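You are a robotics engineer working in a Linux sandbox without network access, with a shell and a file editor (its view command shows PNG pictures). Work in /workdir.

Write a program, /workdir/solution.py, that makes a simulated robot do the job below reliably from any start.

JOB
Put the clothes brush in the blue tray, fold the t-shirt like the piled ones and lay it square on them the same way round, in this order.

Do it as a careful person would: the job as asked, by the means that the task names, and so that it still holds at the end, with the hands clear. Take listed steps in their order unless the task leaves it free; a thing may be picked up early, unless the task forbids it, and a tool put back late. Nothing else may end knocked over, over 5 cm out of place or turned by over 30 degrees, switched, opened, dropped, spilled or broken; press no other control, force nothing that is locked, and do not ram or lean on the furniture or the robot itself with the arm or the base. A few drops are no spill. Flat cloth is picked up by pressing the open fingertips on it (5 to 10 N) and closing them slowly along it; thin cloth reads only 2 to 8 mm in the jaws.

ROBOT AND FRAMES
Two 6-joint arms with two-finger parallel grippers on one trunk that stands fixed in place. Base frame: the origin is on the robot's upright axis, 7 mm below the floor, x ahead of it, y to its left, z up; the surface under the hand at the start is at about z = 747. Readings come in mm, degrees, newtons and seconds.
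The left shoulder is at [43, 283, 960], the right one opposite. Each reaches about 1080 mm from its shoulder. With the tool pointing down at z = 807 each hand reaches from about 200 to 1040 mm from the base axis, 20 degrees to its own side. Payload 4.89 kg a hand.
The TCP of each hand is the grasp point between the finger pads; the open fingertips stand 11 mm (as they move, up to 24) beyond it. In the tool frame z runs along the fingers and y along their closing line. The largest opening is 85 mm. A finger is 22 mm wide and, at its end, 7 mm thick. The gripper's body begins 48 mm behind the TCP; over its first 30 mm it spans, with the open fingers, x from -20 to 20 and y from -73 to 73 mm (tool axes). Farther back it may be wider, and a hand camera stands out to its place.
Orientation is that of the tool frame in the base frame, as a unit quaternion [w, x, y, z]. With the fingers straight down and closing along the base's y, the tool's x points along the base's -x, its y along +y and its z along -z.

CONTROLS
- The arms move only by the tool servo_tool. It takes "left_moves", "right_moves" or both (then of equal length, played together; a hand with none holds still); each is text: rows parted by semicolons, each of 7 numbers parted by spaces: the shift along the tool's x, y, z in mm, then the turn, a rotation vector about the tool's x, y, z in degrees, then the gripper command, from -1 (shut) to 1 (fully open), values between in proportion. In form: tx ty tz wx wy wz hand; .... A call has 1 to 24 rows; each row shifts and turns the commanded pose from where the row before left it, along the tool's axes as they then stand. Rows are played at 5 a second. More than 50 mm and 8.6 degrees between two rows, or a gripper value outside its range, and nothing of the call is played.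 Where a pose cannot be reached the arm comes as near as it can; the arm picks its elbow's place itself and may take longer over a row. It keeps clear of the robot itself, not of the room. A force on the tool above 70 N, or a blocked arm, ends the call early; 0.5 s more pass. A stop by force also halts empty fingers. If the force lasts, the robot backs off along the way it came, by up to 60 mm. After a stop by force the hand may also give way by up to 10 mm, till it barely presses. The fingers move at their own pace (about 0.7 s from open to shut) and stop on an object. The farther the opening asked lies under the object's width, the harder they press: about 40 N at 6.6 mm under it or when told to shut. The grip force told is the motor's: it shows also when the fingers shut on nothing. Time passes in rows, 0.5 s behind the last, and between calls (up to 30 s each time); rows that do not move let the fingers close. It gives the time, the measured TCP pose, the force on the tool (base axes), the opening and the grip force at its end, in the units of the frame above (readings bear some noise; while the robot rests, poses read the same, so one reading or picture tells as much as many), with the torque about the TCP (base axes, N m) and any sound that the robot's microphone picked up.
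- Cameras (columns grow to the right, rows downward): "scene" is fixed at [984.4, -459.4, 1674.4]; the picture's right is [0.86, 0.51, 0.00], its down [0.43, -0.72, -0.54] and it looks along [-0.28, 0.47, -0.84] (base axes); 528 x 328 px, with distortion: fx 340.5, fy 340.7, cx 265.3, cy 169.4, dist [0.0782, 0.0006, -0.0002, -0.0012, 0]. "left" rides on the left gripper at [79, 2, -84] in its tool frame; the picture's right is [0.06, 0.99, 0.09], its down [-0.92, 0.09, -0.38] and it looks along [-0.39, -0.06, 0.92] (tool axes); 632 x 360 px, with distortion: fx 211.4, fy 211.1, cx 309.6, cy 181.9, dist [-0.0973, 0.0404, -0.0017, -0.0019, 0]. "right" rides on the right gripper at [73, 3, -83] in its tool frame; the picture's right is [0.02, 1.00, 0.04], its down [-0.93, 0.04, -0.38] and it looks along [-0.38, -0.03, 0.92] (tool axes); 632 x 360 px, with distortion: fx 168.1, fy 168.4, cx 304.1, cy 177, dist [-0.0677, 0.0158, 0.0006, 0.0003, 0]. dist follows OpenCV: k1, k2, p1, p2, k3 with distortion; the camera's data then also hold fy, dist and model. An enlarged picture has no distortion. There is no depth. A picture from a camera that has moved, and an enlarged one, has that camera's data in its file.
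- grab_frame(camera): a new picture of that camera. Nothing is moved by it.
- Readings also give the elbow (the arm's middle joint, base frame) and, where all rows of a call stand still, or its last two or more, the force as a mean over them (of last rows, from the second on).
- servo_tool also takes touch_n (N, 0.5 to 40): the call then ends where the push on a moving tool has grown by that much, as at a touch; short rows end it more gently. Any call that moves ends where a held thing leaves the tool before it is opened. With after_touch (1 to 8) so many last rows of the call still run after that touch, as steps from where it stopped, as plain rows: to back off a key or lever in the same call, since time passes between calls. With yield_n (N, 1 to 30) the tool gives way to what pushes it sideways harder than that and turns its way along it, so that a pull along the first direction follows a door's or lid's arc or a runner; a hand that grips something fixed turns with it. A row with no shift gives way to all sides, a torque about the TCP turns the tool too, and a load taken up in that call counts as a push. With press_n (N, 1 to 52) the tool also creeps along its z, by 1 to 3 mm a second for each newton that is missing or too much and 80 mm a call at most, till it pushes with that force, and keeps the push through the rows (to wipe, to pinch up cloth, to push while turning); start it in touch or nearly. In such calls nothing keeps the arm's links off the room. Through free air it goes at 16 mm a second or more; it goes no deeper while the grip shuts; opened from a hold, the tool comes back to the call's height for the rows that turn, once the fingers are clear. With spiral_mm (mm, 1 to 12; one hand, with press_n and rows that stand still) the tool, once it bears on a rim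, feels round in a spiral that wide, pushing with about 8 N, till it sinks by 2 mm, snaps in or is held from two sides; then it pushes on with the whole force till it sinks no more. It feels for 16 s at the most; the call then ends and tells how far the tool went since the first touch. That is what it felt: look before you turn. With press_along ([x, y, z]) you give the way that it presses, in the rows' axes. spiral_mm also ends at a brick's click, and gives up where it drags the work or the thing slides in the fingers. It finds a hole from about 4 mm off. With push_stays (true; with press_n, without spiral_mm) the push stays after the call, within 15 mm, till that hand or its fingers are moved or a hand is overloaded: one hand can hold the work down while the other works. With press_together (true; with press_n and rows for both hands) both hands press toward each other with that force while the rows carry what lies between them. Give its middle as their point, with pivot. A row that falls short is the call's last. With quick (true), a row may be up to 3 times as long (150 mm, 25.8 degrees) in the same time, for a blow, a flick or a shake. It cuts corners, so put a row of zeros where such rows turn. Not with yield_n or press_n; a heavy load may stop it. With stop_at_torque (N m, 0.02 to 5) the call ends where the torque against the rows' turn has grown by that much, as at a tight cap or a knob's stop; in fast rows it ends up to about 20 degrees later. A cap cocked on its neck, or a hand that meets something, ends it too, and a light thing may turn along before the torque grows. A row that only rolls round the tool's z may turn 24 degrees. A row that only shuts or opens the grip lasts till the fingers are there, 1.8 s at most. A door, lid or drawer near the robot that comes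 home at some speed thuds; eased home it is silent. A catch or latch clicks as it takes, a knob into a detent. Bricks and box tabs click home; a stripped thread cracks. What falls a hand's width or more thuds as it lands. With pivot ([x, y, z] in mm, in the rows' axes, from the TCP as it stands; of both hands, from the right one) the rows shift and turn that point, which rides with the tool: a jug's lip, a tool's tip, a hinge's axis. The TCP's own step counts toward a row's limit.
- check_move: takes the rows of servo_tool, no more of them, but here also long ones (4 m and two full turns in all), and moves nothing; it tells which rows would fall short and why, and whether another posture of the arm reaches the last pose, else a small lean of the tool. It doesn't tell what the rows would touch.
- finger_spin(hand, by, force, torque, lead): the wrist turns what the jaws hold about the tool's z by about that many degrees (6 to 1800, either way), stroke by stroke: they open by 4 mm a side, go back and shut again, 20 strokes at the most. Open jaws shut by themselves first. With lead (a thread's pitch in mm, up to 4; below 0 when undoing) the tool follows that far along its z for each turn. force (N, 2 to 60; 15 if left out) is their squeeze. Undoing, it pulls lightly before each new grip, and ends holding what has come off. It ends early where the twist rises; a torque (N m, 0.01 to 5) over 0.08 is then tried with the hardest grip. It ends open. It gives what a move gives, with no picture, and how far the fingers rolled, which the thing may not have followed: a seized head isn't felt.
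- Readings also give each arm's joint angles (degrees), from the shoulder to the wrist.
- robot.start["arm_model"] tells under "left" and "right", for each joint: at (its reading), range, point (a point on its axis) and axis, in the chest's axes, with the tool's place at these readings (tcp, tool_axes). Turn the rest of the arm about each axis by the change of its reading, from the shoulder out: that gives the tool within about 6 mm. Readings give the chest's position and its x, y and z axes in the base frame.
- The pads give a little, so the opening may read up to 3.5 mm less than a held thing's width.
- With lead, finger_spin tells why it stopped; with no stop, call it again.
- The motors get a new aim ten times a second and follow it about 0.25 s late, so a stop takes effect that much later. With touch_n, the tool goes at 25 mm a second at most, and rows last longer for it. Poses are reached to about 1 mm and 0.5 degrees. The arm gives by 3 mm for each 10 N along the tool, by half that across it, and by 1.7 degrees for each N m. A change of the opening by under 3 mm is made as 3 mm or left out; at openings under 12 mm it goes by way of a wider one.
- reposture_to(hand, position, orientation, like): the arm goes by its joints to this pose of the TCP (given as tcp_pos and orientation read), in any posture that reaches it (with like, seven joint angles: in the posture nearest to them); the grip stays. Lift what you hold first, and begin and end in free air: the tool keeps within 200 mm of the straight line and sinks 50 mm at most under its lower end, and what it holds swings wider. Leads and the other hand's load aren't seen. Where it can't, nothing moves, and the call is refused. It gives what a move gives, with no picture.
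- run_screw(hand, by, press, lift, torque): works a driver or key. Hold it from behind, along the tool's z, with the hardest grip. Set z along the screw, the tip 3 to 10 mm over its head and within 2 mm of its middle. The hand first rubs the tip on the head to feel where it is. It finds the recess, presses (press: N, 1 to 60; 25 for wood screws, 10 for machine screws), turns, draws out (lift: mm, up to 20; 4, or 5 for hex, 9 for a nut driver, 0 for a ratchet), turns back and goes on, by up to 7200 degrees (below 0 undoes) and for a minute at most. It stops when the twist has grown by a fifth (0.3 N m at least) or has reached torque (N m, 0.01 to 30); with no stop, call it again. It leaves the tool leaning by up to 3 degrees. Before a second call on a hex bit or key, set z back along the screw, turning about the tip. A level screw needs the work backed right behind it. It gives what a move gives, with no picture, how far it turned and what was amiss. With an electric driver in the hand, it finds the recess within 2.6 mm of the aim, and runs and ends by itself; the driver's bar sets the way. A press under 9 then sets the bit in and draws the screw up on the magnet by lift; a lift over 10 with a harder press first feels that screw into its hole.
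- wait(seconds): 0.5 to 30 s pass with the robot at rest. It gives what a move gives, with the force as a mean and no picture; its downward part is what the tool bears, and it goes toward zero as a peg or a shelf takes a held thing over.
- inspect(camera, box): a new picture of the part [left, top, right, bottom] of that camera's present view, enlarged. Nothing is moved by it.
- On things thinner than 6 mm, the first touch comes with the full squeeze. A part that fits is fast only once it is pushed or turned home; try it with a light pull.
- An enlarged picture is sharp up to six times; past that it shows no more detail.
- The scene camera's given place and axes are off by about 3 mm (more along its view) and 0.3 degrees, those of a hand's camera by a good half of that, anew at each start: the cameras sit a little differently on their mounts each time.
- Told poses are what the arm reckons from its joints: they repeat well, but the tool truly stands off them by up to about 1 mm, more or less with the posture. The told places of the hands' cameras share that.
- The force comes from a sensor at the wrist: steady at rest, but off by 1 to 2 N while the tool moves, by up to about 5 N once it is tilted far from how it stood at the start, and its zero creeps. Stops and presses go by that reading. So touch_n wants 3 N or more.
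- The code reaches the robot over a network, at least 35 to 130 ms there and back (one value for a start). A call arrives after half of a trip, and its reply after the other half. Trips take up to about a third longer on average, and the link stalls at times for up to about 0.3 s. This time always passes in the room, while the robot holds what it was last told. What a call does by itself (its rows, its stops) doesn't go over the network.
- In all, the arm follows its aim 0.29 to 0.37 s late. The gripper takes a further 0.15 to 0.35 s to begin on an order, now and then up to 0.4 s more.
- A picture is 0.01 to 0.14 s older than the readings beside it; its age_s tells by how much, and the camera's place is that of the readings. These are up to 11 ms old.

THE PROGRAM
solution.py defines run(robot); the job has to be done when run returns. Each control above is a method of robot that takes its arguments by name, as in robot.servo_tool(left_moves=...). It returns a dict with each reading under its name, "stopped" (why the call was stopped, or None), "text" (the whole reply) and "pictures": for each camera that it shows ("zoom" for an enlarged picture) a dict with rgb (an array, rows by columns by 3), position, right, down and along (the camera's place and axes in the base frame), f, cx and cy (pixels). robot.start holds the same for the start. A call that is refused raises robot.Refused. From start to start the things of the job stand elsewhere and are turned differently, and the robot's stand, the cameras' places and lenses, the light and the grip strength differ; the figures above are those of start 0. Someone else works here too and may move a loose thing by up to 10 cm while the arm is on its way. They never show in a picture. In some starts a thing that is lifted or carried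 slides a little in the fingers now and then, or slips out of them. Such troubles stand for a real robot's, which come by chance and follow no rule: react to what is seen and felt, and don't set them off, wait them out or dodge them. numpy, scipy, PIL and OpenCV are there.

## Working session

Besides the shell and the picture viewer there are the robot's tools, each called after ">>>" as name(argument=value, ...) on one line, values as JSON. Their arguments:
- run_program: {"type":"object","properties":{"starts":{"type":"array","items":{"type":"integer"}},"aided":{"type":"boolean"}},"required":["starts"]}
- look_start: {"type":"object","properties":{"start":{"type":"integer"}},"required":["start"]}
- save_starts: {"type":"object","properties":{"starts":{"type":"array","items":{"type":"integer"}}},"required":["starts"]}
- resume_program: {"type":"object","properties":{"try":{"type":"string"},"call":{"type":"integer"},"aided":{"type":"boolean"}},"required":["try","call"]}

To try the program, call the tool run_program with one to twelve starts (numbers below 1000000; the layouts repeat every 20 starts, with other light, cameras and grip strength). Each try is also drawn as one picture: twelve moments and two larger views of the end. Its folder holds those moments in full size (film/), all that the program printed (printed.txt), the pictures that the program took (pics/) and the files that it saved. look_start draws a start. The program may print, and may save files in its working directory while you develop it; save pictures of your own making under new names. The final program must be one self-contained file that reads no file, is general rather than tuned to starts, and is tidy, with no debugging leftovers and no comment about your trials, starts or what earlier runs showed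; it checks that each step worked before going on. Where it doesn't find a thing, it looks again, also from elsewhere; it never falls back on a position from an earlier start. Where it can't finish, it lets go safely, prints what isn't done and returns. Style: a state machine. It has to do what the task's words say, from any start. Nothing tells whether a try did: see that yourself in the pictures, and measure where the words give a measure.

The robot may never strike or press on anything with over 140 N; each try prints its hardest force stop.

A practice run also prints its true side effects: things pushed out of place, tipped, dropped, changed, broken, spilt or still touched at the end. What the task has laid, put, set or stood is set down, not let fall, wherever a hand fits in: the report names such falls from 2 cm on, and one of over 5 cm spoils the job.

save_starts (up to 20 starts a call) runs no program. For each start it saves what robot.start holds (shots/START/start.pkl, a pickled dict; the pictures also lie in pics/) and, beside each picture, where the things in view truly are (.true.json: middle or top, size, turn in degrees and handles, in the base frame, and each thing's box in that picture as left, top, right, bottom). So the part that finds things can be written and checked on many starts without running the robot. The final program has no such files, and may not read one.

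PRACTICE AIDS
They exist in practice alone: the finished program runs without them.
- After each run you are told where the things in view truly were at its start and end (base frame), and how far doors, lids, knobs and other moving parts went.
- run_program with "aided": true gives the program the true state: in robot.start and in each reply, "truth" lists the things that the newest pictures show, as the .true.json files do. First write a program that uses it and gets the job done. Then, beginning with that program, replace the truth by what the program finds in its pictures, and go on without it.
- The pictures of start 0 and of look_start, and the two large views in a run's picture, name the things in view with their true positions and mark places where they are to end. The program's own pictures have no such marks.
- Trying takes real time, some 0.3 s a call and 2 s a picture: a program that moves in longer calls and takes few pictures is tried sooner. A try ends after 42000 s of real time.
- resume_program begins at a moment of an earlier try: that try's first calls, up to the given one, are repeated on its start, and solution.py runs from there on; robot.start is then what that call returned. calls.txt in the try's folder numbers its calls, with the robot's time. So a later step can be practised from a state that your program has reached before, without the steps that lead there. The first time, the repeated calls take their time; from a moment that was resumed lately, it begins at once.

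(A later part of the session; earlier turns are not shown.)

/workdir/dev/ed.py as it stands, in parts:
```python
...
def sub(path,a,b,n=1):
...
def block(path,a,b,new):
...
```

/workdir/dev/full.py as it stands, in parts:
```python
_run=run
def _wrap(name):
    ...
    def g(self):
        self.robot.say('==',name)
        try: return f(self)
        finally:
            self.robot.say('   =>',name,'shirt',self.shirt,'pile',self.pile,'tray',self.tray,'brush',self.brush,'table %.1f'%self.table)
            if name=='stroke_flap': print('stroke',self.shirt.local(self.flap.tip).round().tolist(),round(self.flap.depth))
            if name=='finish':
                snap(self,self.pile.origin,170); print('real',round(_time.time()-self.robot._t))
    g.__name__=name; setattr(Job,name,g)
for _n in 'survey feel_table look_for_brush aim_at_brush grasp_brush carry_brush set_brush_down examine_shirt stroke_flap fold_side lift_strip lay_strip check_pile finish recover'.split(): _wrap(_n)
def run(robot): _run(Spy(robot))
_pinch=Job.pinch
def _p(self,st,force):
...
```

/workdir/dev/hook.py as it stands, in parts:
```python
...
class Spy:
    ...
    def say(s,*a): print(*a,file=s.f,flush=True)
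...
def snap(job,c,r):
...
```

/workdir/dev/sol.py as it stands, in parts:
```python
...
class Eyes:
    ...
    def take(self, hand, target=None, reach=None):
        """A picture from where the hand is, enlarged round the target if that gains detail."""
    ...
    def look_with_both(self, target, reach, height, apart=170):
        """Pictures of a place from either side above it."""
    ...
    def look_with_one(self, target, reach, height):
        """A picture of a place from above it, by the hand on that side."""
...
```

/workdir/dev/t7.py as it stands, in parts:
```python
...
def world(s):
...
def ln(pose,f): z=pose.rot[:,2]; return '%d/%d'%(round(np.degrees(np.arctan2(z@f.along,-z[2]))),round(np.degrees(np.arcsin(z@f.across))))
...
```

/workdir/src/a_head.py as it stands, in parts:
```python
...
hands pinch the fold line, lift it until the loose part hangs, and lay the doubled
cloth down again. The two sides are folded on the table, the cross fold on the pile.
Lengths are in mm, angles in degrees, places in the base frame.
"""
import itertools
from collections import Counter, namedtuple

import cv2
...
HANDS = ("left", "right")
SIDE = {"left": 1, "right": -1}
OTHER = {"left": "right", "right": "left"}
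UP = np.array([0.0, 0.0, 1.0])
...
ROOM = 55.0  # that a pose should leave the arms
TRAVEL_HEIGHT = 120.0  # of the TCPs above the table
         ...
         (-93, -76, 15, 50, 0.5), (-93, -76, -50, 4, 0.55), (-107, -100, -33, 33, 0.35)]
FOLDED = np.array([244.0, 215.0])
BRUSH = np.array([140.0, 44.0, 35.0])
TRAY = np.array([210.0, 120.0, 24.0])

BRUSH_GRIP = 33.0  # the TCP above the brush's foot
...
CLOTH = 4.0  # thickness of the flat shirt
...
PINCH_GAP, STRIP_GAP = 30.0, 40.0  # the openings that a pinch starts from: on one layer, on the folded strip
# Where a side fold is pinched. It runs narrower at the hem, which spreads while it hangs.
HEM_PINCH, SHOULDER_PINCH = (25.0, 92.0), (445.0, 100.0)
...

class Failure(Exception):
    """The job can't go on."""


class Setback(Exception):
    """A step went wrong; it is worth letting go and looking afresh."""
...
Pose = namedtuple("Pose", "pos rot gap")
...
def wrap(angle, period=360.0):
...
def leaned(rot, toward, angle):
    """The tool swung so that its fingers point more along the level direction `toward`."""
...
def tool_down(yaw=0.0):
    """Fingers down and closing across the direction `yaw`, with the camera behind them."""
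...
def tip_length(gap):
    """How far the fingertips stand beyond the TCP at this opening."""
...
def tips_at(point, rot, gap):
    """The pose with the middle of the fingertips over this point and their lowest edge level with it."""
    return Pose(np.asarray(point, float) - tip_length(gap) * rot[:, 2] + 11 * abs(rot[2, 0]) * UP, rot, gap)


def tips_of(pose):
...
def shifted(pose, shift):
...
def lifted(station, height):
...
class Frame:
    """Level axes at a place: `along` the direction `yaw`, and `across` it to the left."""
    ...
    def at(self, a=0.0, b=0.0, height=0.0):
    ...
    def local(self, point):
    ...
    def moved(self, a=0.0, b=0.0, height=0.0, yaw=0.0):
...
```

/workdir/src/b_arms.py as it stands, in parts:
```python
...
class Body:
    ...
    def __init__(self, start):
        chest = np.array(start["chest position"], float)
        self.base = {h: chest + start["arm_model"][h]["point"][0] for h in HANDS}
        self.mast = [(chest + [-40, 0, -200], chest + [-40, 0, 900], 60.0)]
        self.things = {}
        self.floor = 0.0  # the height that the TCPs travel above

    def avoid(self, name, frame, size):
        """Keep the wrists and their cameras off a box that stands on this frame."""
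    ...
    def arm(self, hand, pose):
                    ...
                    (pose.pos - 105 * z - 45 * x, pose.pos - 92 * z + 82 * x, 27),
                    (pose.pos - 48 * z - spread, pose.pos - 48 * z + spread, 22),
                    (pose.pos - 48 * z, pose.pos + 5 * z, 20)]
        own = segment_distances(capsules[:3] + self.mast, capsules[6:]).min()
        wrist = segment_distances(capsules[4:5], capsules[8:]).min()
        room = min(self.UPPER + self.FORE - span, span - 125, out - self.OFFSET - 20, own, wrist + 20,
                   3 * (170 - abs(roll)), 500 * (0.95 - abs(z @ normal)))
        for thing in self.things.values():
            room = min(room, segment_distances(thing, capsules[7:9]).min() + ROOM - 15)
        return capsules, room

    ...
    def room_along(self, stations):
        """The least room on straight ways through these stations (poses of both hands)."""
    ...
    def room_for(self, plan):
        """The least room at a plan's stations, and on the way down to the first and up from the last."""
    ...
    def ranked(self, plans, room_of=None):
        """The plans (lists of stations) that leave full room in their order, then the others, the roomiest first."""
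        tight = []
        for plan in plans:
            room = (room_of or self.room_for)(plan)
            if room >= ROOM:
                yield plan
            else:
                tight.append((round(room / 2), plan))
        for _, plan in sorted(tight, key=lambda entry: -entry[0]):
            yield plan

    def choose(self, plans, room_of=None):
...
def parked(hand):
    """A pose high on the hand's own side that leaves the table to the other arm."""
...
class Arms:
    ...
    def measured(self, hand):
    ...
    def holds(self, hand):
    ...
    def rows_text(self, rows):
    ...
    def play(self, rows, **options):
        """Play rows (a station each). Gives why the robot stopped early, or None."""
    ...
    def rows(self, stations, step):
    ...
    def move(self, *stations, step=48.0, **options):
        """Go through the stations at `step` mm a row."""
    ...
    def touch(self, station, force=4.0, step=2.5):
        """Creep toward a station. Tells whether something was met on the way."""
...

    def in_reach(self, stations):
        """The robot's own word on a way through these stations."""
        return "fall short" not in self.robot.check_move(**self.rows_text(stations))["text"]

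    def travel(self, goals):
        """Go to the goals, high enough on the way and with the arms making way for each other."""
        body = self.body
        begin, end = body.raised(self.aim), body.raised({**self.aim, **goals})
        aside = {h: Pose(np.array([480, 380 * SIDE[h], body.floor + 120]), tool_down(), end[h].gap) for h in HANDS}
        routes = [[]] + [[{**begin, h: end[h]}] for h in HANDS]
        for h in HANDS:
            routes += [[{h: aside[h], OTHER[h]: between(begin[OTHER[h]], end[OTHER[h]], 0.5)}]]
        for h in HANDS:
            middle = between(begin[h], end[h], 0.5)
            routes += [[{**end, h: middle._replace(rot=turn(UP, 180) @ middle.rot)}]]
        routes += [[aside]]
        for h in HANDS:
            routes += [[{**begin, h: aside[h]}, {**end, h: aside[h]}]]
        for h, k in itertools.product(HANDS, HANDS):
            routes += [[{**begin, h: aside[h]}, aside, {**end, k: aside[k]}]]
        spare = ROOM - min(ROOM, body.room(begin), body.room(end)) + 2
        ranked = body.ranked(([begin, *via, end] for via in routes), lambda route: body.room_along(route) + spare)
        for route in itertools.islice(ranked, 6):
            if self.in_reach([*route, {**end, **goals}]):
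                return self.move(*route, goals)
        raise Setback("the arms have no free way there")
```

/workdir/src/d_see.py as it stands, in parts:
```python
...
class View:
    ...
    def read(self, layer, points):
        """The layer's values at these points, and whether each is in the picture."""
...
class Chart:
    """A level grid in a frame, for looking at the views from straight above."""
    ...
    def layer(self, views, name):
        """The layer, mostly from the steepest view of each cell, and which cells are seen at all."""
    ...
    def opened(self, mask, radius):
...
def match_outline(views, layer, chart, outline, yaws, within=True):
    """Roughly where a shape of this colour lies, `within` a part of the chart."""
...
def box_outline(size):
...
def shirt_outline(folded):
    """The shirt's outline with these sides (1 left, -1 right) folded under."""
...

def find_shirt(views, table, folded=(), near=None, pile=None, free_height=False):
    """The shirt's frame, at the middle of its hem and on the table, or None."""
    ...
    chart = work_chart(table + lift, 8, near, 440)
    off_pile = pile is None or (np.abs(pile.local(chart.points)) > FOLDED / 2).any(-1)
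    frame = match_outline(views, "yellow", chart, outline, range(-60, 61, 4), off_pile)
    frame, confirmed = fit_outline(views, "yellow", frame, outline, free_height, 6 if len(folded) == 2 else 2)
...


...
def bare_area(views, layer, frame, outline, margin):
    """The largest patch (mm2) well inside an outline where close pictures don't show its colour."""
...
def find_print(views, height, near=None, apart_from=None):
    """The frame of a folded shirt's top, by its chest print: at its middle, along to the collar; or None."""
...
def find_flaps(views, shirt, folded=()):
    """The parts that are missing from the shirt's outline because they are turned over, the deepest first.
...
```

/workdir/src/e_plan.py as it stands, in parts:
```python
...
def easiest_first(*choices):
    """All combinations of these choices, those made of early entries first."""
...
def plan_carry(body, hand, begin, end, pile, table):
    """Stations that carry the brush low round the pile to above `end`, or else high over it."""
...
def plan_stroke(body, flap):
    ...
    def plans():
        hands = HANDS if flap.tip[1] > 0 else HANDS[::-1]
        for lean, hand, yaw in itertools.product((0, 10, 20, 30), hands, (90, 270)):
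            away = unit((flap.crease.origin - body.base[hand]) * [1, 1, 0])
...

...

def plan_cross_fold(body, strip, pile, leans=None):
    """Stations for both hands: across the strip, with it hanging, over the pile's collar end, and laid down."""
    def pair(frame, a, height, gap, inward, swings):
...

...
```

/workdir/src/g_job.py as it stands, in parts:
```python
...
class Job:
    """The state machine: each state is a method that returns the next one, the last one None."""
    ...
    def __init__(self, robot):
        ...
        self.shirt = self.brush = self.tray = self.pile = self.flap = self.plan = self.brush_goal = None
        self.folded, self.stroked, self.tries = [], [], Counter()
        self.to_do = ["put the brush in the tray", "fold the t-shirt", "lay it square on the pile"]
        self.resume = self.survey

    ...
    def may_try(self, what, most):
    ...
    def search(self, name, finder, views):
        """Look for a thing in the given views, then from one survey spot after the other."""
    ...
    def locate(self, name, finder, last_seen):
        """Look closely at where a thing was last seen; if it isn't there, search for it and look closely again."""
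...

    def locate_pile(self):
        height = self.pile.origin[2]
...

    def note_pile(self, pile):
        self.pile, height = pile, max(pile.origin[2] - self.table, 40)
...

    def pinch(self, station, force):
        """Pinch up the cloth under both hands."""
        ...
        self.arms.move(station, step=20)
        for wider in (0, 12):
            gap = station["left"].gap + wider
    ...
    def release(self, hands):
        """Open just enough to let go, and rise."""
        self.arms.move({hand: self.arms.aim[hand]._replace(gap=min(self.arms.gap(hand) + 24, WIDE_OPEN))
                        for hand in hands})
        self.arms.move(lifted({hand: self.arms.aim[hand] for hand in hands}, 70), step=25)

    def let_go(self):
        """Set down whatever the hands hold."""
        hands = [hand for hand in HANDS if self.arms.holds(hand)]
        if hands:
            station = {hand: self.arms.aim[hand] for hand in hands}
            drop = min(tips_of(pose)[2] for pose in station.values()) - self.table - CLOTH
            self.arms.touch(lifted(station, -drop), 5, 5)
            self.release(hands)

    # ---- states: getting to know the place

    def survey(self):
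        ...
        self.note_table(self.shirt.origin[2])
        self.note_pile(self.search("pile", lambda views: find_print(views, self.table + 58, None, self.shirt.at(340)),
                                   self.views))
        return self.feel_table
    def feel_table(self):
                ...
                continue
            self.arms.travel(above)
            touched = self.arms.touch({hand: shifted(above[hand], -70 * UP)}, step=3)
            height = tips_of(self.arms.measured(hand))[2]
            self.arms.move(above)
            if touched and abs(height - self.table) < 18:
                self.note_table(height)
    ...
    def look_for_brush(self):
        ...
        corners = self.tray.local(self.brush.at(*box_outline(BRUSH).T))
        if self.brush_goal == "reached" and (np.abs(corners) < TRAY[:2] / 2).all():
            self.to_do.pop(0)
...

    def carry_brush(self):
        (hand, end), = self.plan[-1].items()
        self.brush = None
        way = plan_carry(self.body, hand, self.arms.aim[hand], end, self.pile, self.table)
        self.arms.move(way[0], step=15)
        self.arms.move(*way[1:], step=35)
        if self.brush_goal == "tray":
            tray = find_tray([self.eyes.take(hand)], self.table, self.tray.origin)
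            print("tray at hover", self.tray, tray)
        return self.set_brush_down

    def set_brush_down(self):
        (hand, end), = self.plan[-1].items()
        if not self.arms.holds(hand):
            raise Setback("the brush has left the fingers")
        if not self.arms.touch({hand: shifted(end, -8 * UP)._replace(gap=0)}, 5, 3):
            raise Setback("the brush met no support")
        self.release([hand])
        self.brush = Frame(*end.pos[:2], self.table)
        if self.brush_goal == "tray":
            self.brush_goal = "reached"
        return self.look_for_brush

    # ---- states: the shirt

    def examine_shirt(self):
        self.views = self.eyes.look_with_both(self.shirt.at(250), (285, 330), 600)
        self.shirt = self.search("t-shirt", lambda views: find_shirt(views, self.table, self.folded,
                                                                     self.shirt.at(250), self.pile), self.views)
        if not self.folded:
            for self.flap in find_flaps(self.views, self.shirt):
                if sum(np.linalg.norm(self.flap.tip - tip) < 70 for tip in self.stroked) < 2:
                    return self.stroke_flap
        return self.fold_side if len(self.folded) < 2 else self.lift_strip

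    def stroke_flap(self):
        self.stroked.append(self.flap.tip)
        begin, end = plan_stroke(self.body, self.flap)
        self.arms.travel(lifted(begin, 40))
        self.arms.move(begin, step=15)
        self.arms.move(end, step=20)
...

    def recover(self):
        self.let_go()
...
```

View /workdir/dev/sheet.png

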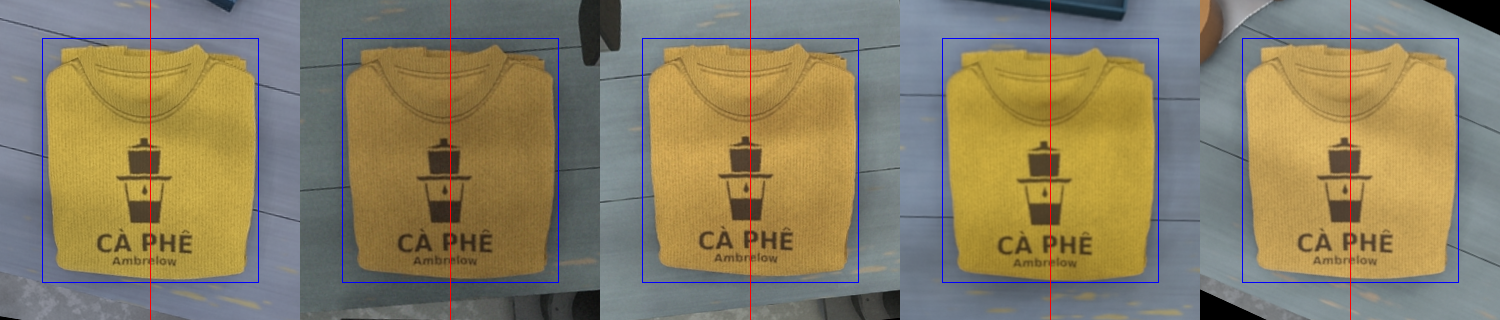

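```bash
cd /workdir/dev && python3 - <<'EOF'
from ed import *
H='src/a_head.py'
block(H,'FOLDED = np.array','BRUSH = np','''FOLDED = np.array([244.0, 215.0])
PILED_MIDDLE = (-2.0, -6.0)  # of a piled shirt, from its chest point
NEAT = 25.0  # how far the folded shirt's edges may lie from the pile's
''')
block(H,'# Where a side fold is pinched','\n\nclass Failure','''HEM_PINCH, SHOULDER_PINCH = (25.0, 98.0), (445.0, 102.0)  # where a side fold is pinched
SIDE_LIFT = 192.0  # at this height a sleeve hangs free
CROSS_PINCH = (243.0, 82.0)  # where the cross fold is pinched
# The cross fold's way up (toward the collar, height). Drawn along, the hem half keeps the side folds shut.
PEEL = [(90.0, 130.0), (200.0, 250.0)]
HANG = 240.0  # the doubled strip below the fingertips
LANDING, LAID_AT, LAID_HEIGHT = 86.0, -103.0, 30.0  # the cross fold's way down, from the middle of the pile's top
# The fingertips that pat the sides in, from the middle of the pile's top: along; across from and to; height.
PAT_AT, PAT_FROM, PAT_TO, PAT_HEIGHT = 50.0, 162.0, 101.0, 4.0
PAT_GAP = 50.0
''')
sub(H,'''    return Pose(np.asarray(point, float) - tip_length(gap) * rot[:, 2] + 11 * abs(rot[2, 0]) * UP, rot, gap)''',
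'''    edge = 11 * abs(rot[2, 0]) + gap / 2 * abs(rot[2, 1])
    return Pose(np.asarray(point, float) - tip_length(gap) * rot[:, 2] + edge * UP, rot, gap)''')
sub(H,'import itertools\n','import itertools\nimport re\n')
sub(H,'''The two sides are folded on the table, the cross fold on the pile.
''','''The two sides are folded on the table, the cross fold on the pile,
where the sides are then patted square.
''')
B='src/b_arms.py'
sub(B,'''        self.floor = 0.0  # the height that the TCPs travel above
''','''        self.floor = 0.0  # the height that the TCPs travel above
        self.wanted = ROOM
''')
sub(B,'''.min() + ROOM - 15)''','''.min() + self.wanted - 15)''')
sub(B,'if room >= ROOM:','if room >= self.wanted:')
sub(B,'spare = ROOM - min(ROOM,','spare = body.wanted - min(ROOM,')
block(B,'    def in_reach','    def travel','''    def shortfall(self, stations):
        """By how much the robot says it would fall short on a way through these stations."""
        text = self.robot.check_move(**self.rows_text(stations))["text"]
        if "fall short" not in text:
            return 0.0
        figures = re.findall(r"short by ([0-9.]+) mm and ([0-9.]+) deg", text)
        return max((max(float(shift), 2 * float(angle)) for shift, angle in figures), default=np.inf)

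''')
sub(B,'if self.in_reach([*route, {**end, **goals}]):','if not self.shortfall([*route, {**end, **goals}]):')
E='src/e_plan.py'
sub(E,'itertools.product((0, 10, 20, 30), hands, (90, 270))','itertools.product((0, 10, -10, 20, -20, 30, -30), hands, (90, 270))')
block(E,'def plan_cross_fold',None,'''def facing_hands(frame, a, b, height, gap, inward, swings):
    """The hands at either side of a frame's middle line, closing along it, with their cameras outward."""
    station = {}
    for hand, lean, swing in zip(HANDS, inward, swings):
        side = SIDE[hand]
        rot = leaned(leaned(tool_down(frame.yaw - 90 * side), -side * frame.across, lean), frame.along, swing)
        station[hand] = tips_at(frame.at(a, side * b, height), rot, gap)
    return station


def swing_pairs(*swings):
    return [pair for pair in easiest_first(swings, swings) if abs(pair[0] - pair[1]) <= 30]


def plan_cross_fold(body, strip, pile):
    """Stations for both hands: across the strip, up until it hangs, over the pile, and laid down on it."""
    line, apart = CROSS_PINCH
    way_up = PEEL + [(PEEL[-1][0], pile.origin[2] - strip.origin[2] + HANG + 35)]
    free, laid = swing_pairs(0, 15, -15, 30, 45, 60), swing_pairs(10, 20, 0, 30, -10, 40, -20, -30, -40)
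    stops = [(strip, line, apart, 2 * CLOTH + 2, STRIP_GAP, [(0, 0)]),
             *((strip, line + ahead, apart, height, 0, free) for ahead, height in way_up),
             (pile, LANDING, apart, HANG + 35, 0, free), (pile, LAID_AT, apart, LAID_HEIGHT, 0, laid)]

    def plans():
        for inward in easiest_first((15, 5, -5, 25), (20, 30, 40)):
            yield [body.choose([facing_hands(*stop, inward, pair)] for pair in swings)[0] for *stop, swings in stops]

    return body.choose(plans())


def plan_pat(body, pile, along):
    """Stations for both hands that pat the sides of the pile's top layer in: beside it, and against it."""
    def plans():
        for swings, inward in itertools.product(swing_pairs(0, 10, -10, 20, -20),
                                                easiest_first((10, 0, 20, -10), (15, 25, 35, 45))):
            yield [facing_hands(pile, along, b, PAT_HEIGHT, PAT_GAP, inward, swings) for b in (PAT_FROM, PAT_TO)]

    return body.choose(plans())


''')
S='src/d_see.py'
s=open(S).read().rstrip('\n')+'''


def sticking_out(views, shirt, side, pile):
    """How much of the shirt (mm2) lies well beyond the fold line on this side."""
    line = SHOULDER_PINCH[1] + 28
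    chart = Chart(shirt.moved(height=8), (-20, 520), sorted((side * line, side * (line + 60))), 3)
    beyond = (chart.layer(views, "yellow")[0] > 0.5) & off_pile(chart, pile, 40)
    return chart.opened(beyond, 3).sum() * chart.cell ** 2


def top_layer(views, pile):
    """The places (along, across) that are covered by the pile with what lies on it."""
    chart = Chart(pile.moved(height=16), (-190, 190), (-190, 190), 2)
    pieces = chart.pieces(chart.opened(chart.layer(views, "yellow")[0] > 0.5, 4), 0)
    return np.c_[chart.a[pieces[0]], chart.b[pieces[0]]] if pieces else np.zeros((1, 2))


'''
open(S,'w').write(s)
sub(S,'''    off_pile = pile is None or (np.abs(pile.local(chart.points)) > FOLDED / 2).any(-1)
    frame = match_outline(views, "yellow", chart, outline, range(-60, 61, 4), off_pile)''','''    frame = match_outline(views, "yellow", chart, outline, range(-60, 61, 4), pile is None or off_pile(chart, pile))''')
sub(S,'def find_shirt(','''def off_pile(chart, pile, margin=0.0):
    return (np.abs(pile.local(chart.points)) > FOLDED / 2 + margin).any(-1)


def find_shirt(''')
G='src/g_job.py'
sub(G,'''        self.folded, self.stroked, self.tries = [], [], Counter()
''','''        self.folded, self.stroked, self.tries = [], [], Counter()
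        self.side, self.pat_at, self.way_back = -1, PAT_AT, []
''')
block(G,'    def locate_pile','    def note_pile','''    def find_pile(self, views, near):
        chest = find_print(views, self.pile.origin[2] if self.pile else self.table + 58, near, self.shirt.at(340))
        return chest and chest.moved(*PILED_MIDDLE)

''')
sub(G,'''self.search("pile", lambda views: find_print(views, self.table + 58, None, self.shirt.at(340)),
                                   self.views))''','''self.search("pile", lambda views: self.find_pile(views, None), self.views))''')
block(G,'    def pinch','        for wider in','''    def feel(self, above):
        """The height at which shut fingertips meet something below this station, or None."""
        hand = next(iter(above))
        self.arms.travel(above)
        touched = self.arms.touch({hand: shifted(above[hand], -70 * UP)}, step=3)
        height = tips_of(self.arms.measured(hand))[2]
        self.arms.move(above)
        return height if touched else None

    def approach(self, planner, *things):
        """Plan a step and hover over its beginning; plan it with more room if the robot says it is too tight."""
        try:
            for self.body.wanted in (ROOM, ROOM + 25):
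                plan = planner(self.body, *things)
                if self.body.room_for(plan) > ROOM / 3:
                    self.arms.travel(lifted(plan[0], 40))
                    if self.arms.shortfall(plan) <= (self.body.wanted - ROOM) / 2:
                        return plan
        finally:
            self.body.wanted = ROOM
        raise Setback("that is out of the arms' reach")

    def pinch(self, station, force):
        """Pinch up the cloth under both hands, if the shirt still lies where it was seen."""
        views = [self.eyes.take(hand) for hand in HANDS]
        bare = bare_area(views, "yellow", self.shirt.moved(height=CLOTH), shirt_outline(self.folded), 16)
        if bare > 1500 and self.may_try("aim at the shirt", 3):
            raise Setback("the t-shirt is no longer where I aimed")
        self.arms.move(station, step=20)
''')
block(G,'    def let_go','    # ---- states: getting','''    def let_go(self):
        """Set down whatever the hands hold."""
        hands = [hand for hand in HANDS if self.arms.holds(hand)]
        if hands:
            self.arms.play(self.arms.rows(self.way_back, 25))
            station = {hand: self.arms.aim[hand] for hand in hands}
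            drop = min(tips_of(pose)[2] for pose in station.values()) - self.table - CLOTH
            self.arms.touch(lifted(station, -drop), 5, 5)
            self.release(hands)

''')
sub(G,'''        """Open just enough to let go, and rise."""
''','''        """Open just enough to let go, and rise."""
        self.way_back = []
''')
sub(G,'''            self.arms.travel(above)
            touched = self.arms.touch({hand: shifted(above[hand], -70 * UP)}, step=3)
            height = tips_of(self.arms.measured(hand))[2]
            self.arms.move(above)
            if touched and abs(height - self.table) < 18:''','''            height = self.feel(above)
            if height is not None and abs(height - self.table) < 18:''')
block(G,'    def carry_brush','    def recover','''    def carry_brush(self):
        (hand, end), = self.plan[-1].items()
        self.brush = None
        way = plan_carry(self.body, hand, self.arms.aim[hand], end, self.pile, self.table)
        self.arms.move(way[0], step=15)
        self.arms.move(*way[1:], step=35)
        self.way_back = way[::-1]
        if self.brush_goal == "tray":
            bare = bare_area([self.eyes.take(hand)], "blue", self.tray.moved(height=TRAY[2] - 5), box_outline(TRAY), 10)
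            if bare > 1000 and self.may_try("aim at the tray", 2):
                raise Setback("the tray is no longer where I aimed")
        return self.set_brush_down

    def set_brush_down(self):
        (hand, end), = self.plan[-1].items()
        touched = self.arms.holds(hand) and self.arms.touch({hand: shifted(end, -10 * UP)._replace(gap=0)}, 5, 3)
        if not self.arms.holds(hand):
            raise Setback("the brush has left the fingers")
        if not touched or self.arms.measured(hand).pos[2] > end.pos[2] + TRAY[2] - 8:
            raise Setback("the brush hasn't come down where it should")
        self.release([hand])
        self.brush = Frame(*end.pos[:2], self.table)
        return self.look_for_brush

    # ---- states: the shirt

    def examine_shirt(self):
        self.views = self.eyes.look_with_both(self.shirt.at(250), (285, 330), 600)
        self.shirt = self.search("t-shirt", lambda views: find_shirt(views, self.table, self.folded,
                                                                     self.shirt.at(250), self.pile), self.views)
        if not self.folded:
            for self.flap in find_flaps(self.views, self.shirt):
                falls_open = self.flap.area < 3500 and abs(self.shirt.local(self.flap.crease.origin)[1]) > 125
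                if not falls_open and sum(np.linalg.norm(self.flap.tip - tip) < 70 for tip in self.stroked) < 2:
                    return self.stroke_flap
        for self.side in (-1, 1):
            if self.side not in self.folded or sticking_out(self.views, self.shirt, self.side, self.pile) > 1200:
                return self.fold_side
        return self.examine_pile

    def stroke_flap(self):
        if not self.may_try("stroke", 6):
            raise Failure("the t-shirt won't lie flat")
        self.stroked.append(self.flap.tip)
        begin, end = self.approach(plan_stroke, self.flap)
        self.arms.move(begin, step=15)
        self.arms.move(end, step=20)
        return self.examine_shirt

    def fold_side(self):
        on_line, raised, laid = self.approach(plan_side_fold, self.shirt, self.side)
        if not self.may_try("side fold", 7):
            raise Failure("a side of the t-shirt won't stay folded")
        self.pinch(on_line, 7)
        self.folded, self.way_back = list({*self.folded, self.side}), [lifted(laid, 10)]
        self.arms.move(raised, step=35)
        self.arms.move(laid, step=30)
        self.release(HANDS)
        return self.examine_shirt

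    def examine_pile(self):
        pile = self.locate("pile", self.find_pile, self.pile)
        hand = "left" if pile.origin[1] > 0 else "right"
        height = self.feel({hand: tips_at(pile.at(height=55), tool_down(), 0), OTHER[hand]: parked(OTHER[hand])})
        if height is None:
            raise Setback("I can't feel the pile")
        self.note_pile(Frame(*pile.origin[:2], height, pile.yaw))
        return self.lift_strip

    def lift_strip(self):
        self.plan = self.approach(plan_cross_fold, self.shirt, self.pile)
        across, *way_up, over_pile, _ = self.plan
        self.pinch(across, 8)
        self.arms.move(*way_up, step=25)
        self.arms.move(over_pile, step=30)
        return self.lay_strip

    def lay_strip(self):
        self.way_back = [self.plan[-3]]
        if not all(self.arms.holds(hand) for hand in HANDS):
            raise Setback("the t-shirt has left the fingers")
        pile = self.find_pile([self.eyes.take(hand) for hand in HANDS], self.pile.origin)
        if pile and max(np.linalg.norm(self.pile.local(pile.origin)), 2 * abs(wrap(pile.yaw - self.pile.yaw))) > 12:
            self.note_pile(Frame(*pile.origin[:2], self.pile.origin[2], pile.yaw))
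            self.plan = plan_cross_fold(self.body, self.shirt, self.pile)
        over_pile, laid = self.plan[-2:]
        self.way_back, self.resume = [laid], self.check_pile
        self.body.floor = self.pile.origin[2] + TRAVEL_HEIGHT - 10
        self.arms.move(over_pile, lifted(over_pile, -43), laid, step=20)
        self.arms.touch(lifted(laid, 5 - LAID_HEIGHT), 4, 4)
        self.release(HANDS)
        return self.pat_sides

    def pat_sides(self):
        beside, against = self.approach(plan_pat, self.pile, self.pat_at)
        if self.arms.touch(beside, 5, 5):
            raise Setback("the fingers met something beside the pile")
        self.arms.touch(against, 12, 5)
        self.arms.move(lifted(beside, 3), step=12)
        return self.check_pile

    def check_pile(self):
        for height in (380, 480):
            views = self.eyes.look_with_one(self.pile.origin, 180, height)
            chest = find_print(views, self.pile.origin[2] + 22, self.pile.origin)
            if chest:
                break
        else:
            raise Failure("the t-shirt's front doesn't show on the pile")
        places = top_layer(views, self.pile)
        overhang = np.abs(places) - FOLDED / 2
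        if overhang[:, 1].max() > 14 and self.may_try("pat", 2):
            self.pat_at = np.clip(places[overhang[:, 1] > overhang[:, 1].max() - 3, 0].mean(), -75, 60)
            return self.pat_sides
        if overhang.max() > NEAT:
            raise Failure("the t-shirt hangs over the pile's edge")
        self.to_do.pop(0)
        if np.abs(self.pile.local(chest.origin)).max() > NEAT or abs(wrap(chest.yaw - self.pile.yaw)) > 10:
            raise Failure("the t-shirt lies askew on the pile")
        self.to_do.pop(0)
        self.resume = self.finish
        return self.finish

    def finish(self):
        self.arms.travel({hand: parked(hand) for hand in HANDS})

''')
sub(G,'''        if self.brush_goal == "reached" and (np.abs(corners) < TRAY[:2] / 2).all():''','''        if (np.abs(corners) < TRAY[:2] / 2).all():''')
sub('dev/full.py','fold_side lift_strip lay_strip','fold_side examine_pile lift_strip lay_strip pat_sides')
block('dev/full.py','_pinch=Job.pinch',None,'''def _log(name,fmt):
    f=globals()[name]
    def g(*a,**k):
        r=f(*a,**k); print('   ~',name,fmt(r),file=open('notes.txt','a')); return r
    globals()[name]=g
_log('bare_area',int); _log('sticking_out',int); _log('find_print',repr); _log('top_layer',lambda p:(p.min(0),p.max(0)))
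_log('find_flaps',lambda F:[(round(f.depth),int(f.area)) for f in F]); _log('fit_outline',lambda r:(r[0],round(r[1],2)))
''')
sub('dev/full.py','''        try: return f(self)''','''        print('==',name,file=open('notes.txt','a'))
        if name=='check_pile': self.robot.say('@@ top')
        if name=='pat_sides' and PEEK and not self.tries['pat']: self.robot.say('@@ top'); self.eyes.look_with_one(self.pile.origin,180,380)
        if name=='examine_pile' and PEEK: self.robot.say('@@ strip'); snap(self,self.shirt.at(250),260)
        if name=='lay_strip': self.robot.say('@@ over')
        try: return f(self)''')
sub('dev/full.py',"snap(self,self.pile.origin,170)","self.robot.say('@@ after'); snap(self,self.pile.origin,170)")
sub('dev/full.py',"_run=run","_run=run; PEEK=True")
EOF
cd /workdir && ./build.sh dev/hook.py dev/full.py && cd dev && python3 - <<'EOF'
from t7 import *
for s in range(20):
    B,S,br,T,L=world(s); t=time.time()
    pl=plan_cross_fold(B,S,L); r=B.room_for(pl); out=f'{s} x '+', '.join(' '.join(ln(st[h],f) for h in HANDS) for st,f in zip(pl,(S,S,S,S,L,L)))+f' r{r:.0f} {B.room_along(pl):.0f} {time.time()-t:.1f}s'
    for a in (50,-75):
        pl=plan_pat(B,L,a); out+=' | '+' '.join(ln(pl[0][h],L) for h in HANDS)+f' r{B.room_for(pl):.0f}'
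    print(out)
EOF
```

```text
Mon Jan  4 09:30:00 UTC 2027
0 x 0/-15 0/20, 0/-15 0/20, 30/-15 15/20, 45/-15 30/20, 15/-15 45/20, 10/-15 10/20 r76 76 0.1s | 0/-10 0/35 r72 | 0/-10 0/15 r112
1 x 0/-15 0/20, 0/-15 0/20, 0/-15 0/20, 0/-15 0/20, 0/-15 0/20, -10/-15 -30/20 r65 67 0.1s | 0/-10 0/15 r94 | 0/0 -10/25 r55
2 x 0/-15 0/20, 0/-15 0/20, 0/-15 0/20, 15/-15 0/20, 0/-15 15/20, 0/-15 10/20 r77 77 0.0s | 0/-10 0/15 r112 | 0/-10 0/15 r87
3 x 0/-15 0/20, 0/-15 0/20, 15/-15 0/20, 15/-15 15/20, 0/-15 15/20, 0/-15 10/20 r74 74 0.1s | 0/-10 0/15 r112 | 0/-10 0/15 r77
4 x 0/-15 0/20, 0/-15 0/20, 0/-15 0/20, 0/-15 0/20, 0/-15 0/20, 0/-15 10/20 r66 66 0.0s | 0/-10 0/15 r112 | 0/-10 0/15 r70
5 x 0/5 0/20, 0/5 0/20, 0/5 0/20, 0/5 0/20, 0/5 0/20, -40/5 -40/20 r54 56 0.8s | 0/-10 0/15 r83 | -20/10 -20/45 r27
6 x 0/-15 0/20, 0/-15 0/20, 0/-15 0/20, 0/-15 0/20, 0/-15 0/20, 0/-15 0/20 r75 75 0.1s | 0/-10 0/15 r112 | 0/-10 0/15 r79
7 x 0/-15 0/20, 0/-15 0/20, 0/-15 0/20, 0/-15 0/20, 0/-15 0/20, 0/-15 -10/20 r66 66 0.1s | 0/-10 0/15 r112 | 0/-10 0/15 r65
8 x 0/-15 0/20, 0/-15 0/20, 0/-15 0/20, 0/-15 0/20, 0/-15 15/20, 0/-15 10/20 r65 65 0.0s | 0/-10 0/15 r112 | 0/-10 0/15 r90
9 x 0/-15 0/20, 0/-15 0/20, 0/-15 0/20, 0/-15 0/20, 0/-15 30/20, -10/-15 0/20 r69 69 0.1s | 0/-10 0/15 r66 | 0/-20 0/15 r60
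10 x 0/-5 0/20, 0/-5 0/20, 0/-5 0/20, 0/-5 0/20, 0/-5 0/20, -40/-5 -40/20 r58 61 0.2s | 0/-10 0/15 r83 | -20/10 -20/15 r39
11 x 0/-15 0/20, 0/-15 0/20, 0/-15 0/20, 0/-15 0/20, 0/-15 0/20, -20/-15 -30/20 r56 58 0.1s | 0/-10 0/15 r64 | -20/10 -20/15 r50
12 x 0/-15 0/20, 0/-15 0/20, 0/-15 0/20, 15/-15 15/20, 0/-15 30/20, -10/-15 10/20 r62 62 0.1s | 0/-10 0/25 r57 | 0/10 0/15 r67
13 x 0/-15 0/20, 0/-15 0/20, 0/-15 0/20, 0/-15 0/20, 0/-15 0/20, -20/-15 -10/20 r58 58 0.1s | 0/-10 0/15 r70 | -10/10 -10/25 r55
14 x 0/-15 0/20, 0/-15 0/20, 0/-15 0/20, 0/-15 0/20, 0/-15 0/20, 10/-15 10/20 r58 58 0.0s | 0/-10 0/15 r112 | 0/-10 0/15 r93
15 x 0/-15 0/20, 0/-15 0/20, 15/-15 0/20, 15/-15 0/20, 0/-15 30/20, 10/-15 10/20 r58 58 0.0s | 0/-10 0/15 r85 | 0/-10 0/15 r111
16 x 0/-15 0/20, 0/-15 0/20, 0/-15 0/20, 0/-15 0/20, 0/-15 30/20, 10/-15 10/20 r75 75 0.0s | 0/-10 0/15 r86 | 0/-10 0/15 r102
17 x 0/-15 0/20, 0/-15 0/20, 15/-15 0/20, 15/-15 0/20, 0/-15 0/20, 0/-15 10/20 r70 70 0.0s | 0/-10 0/15 r112 | 0/-10 0/15 r87
18 x 0/-15 0/20, 0/-15 0/20, 15/-15 0/20, 30/-15 0/20, 0/-15 0/20, 10/-15 10/20 r71 71 0.0s | 0/-10 0/15 r112 | 0/-10 0/15 r112
19 x 0/-15 0/20, 0/-15 0/20, 30/-15 15/20, 30/-15 30/20, 15/-15 45/20, 10/-15 10/20 r65 65 0.1s | 0/-10 0/35 r55 | 0/-10 0/15 r112
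```

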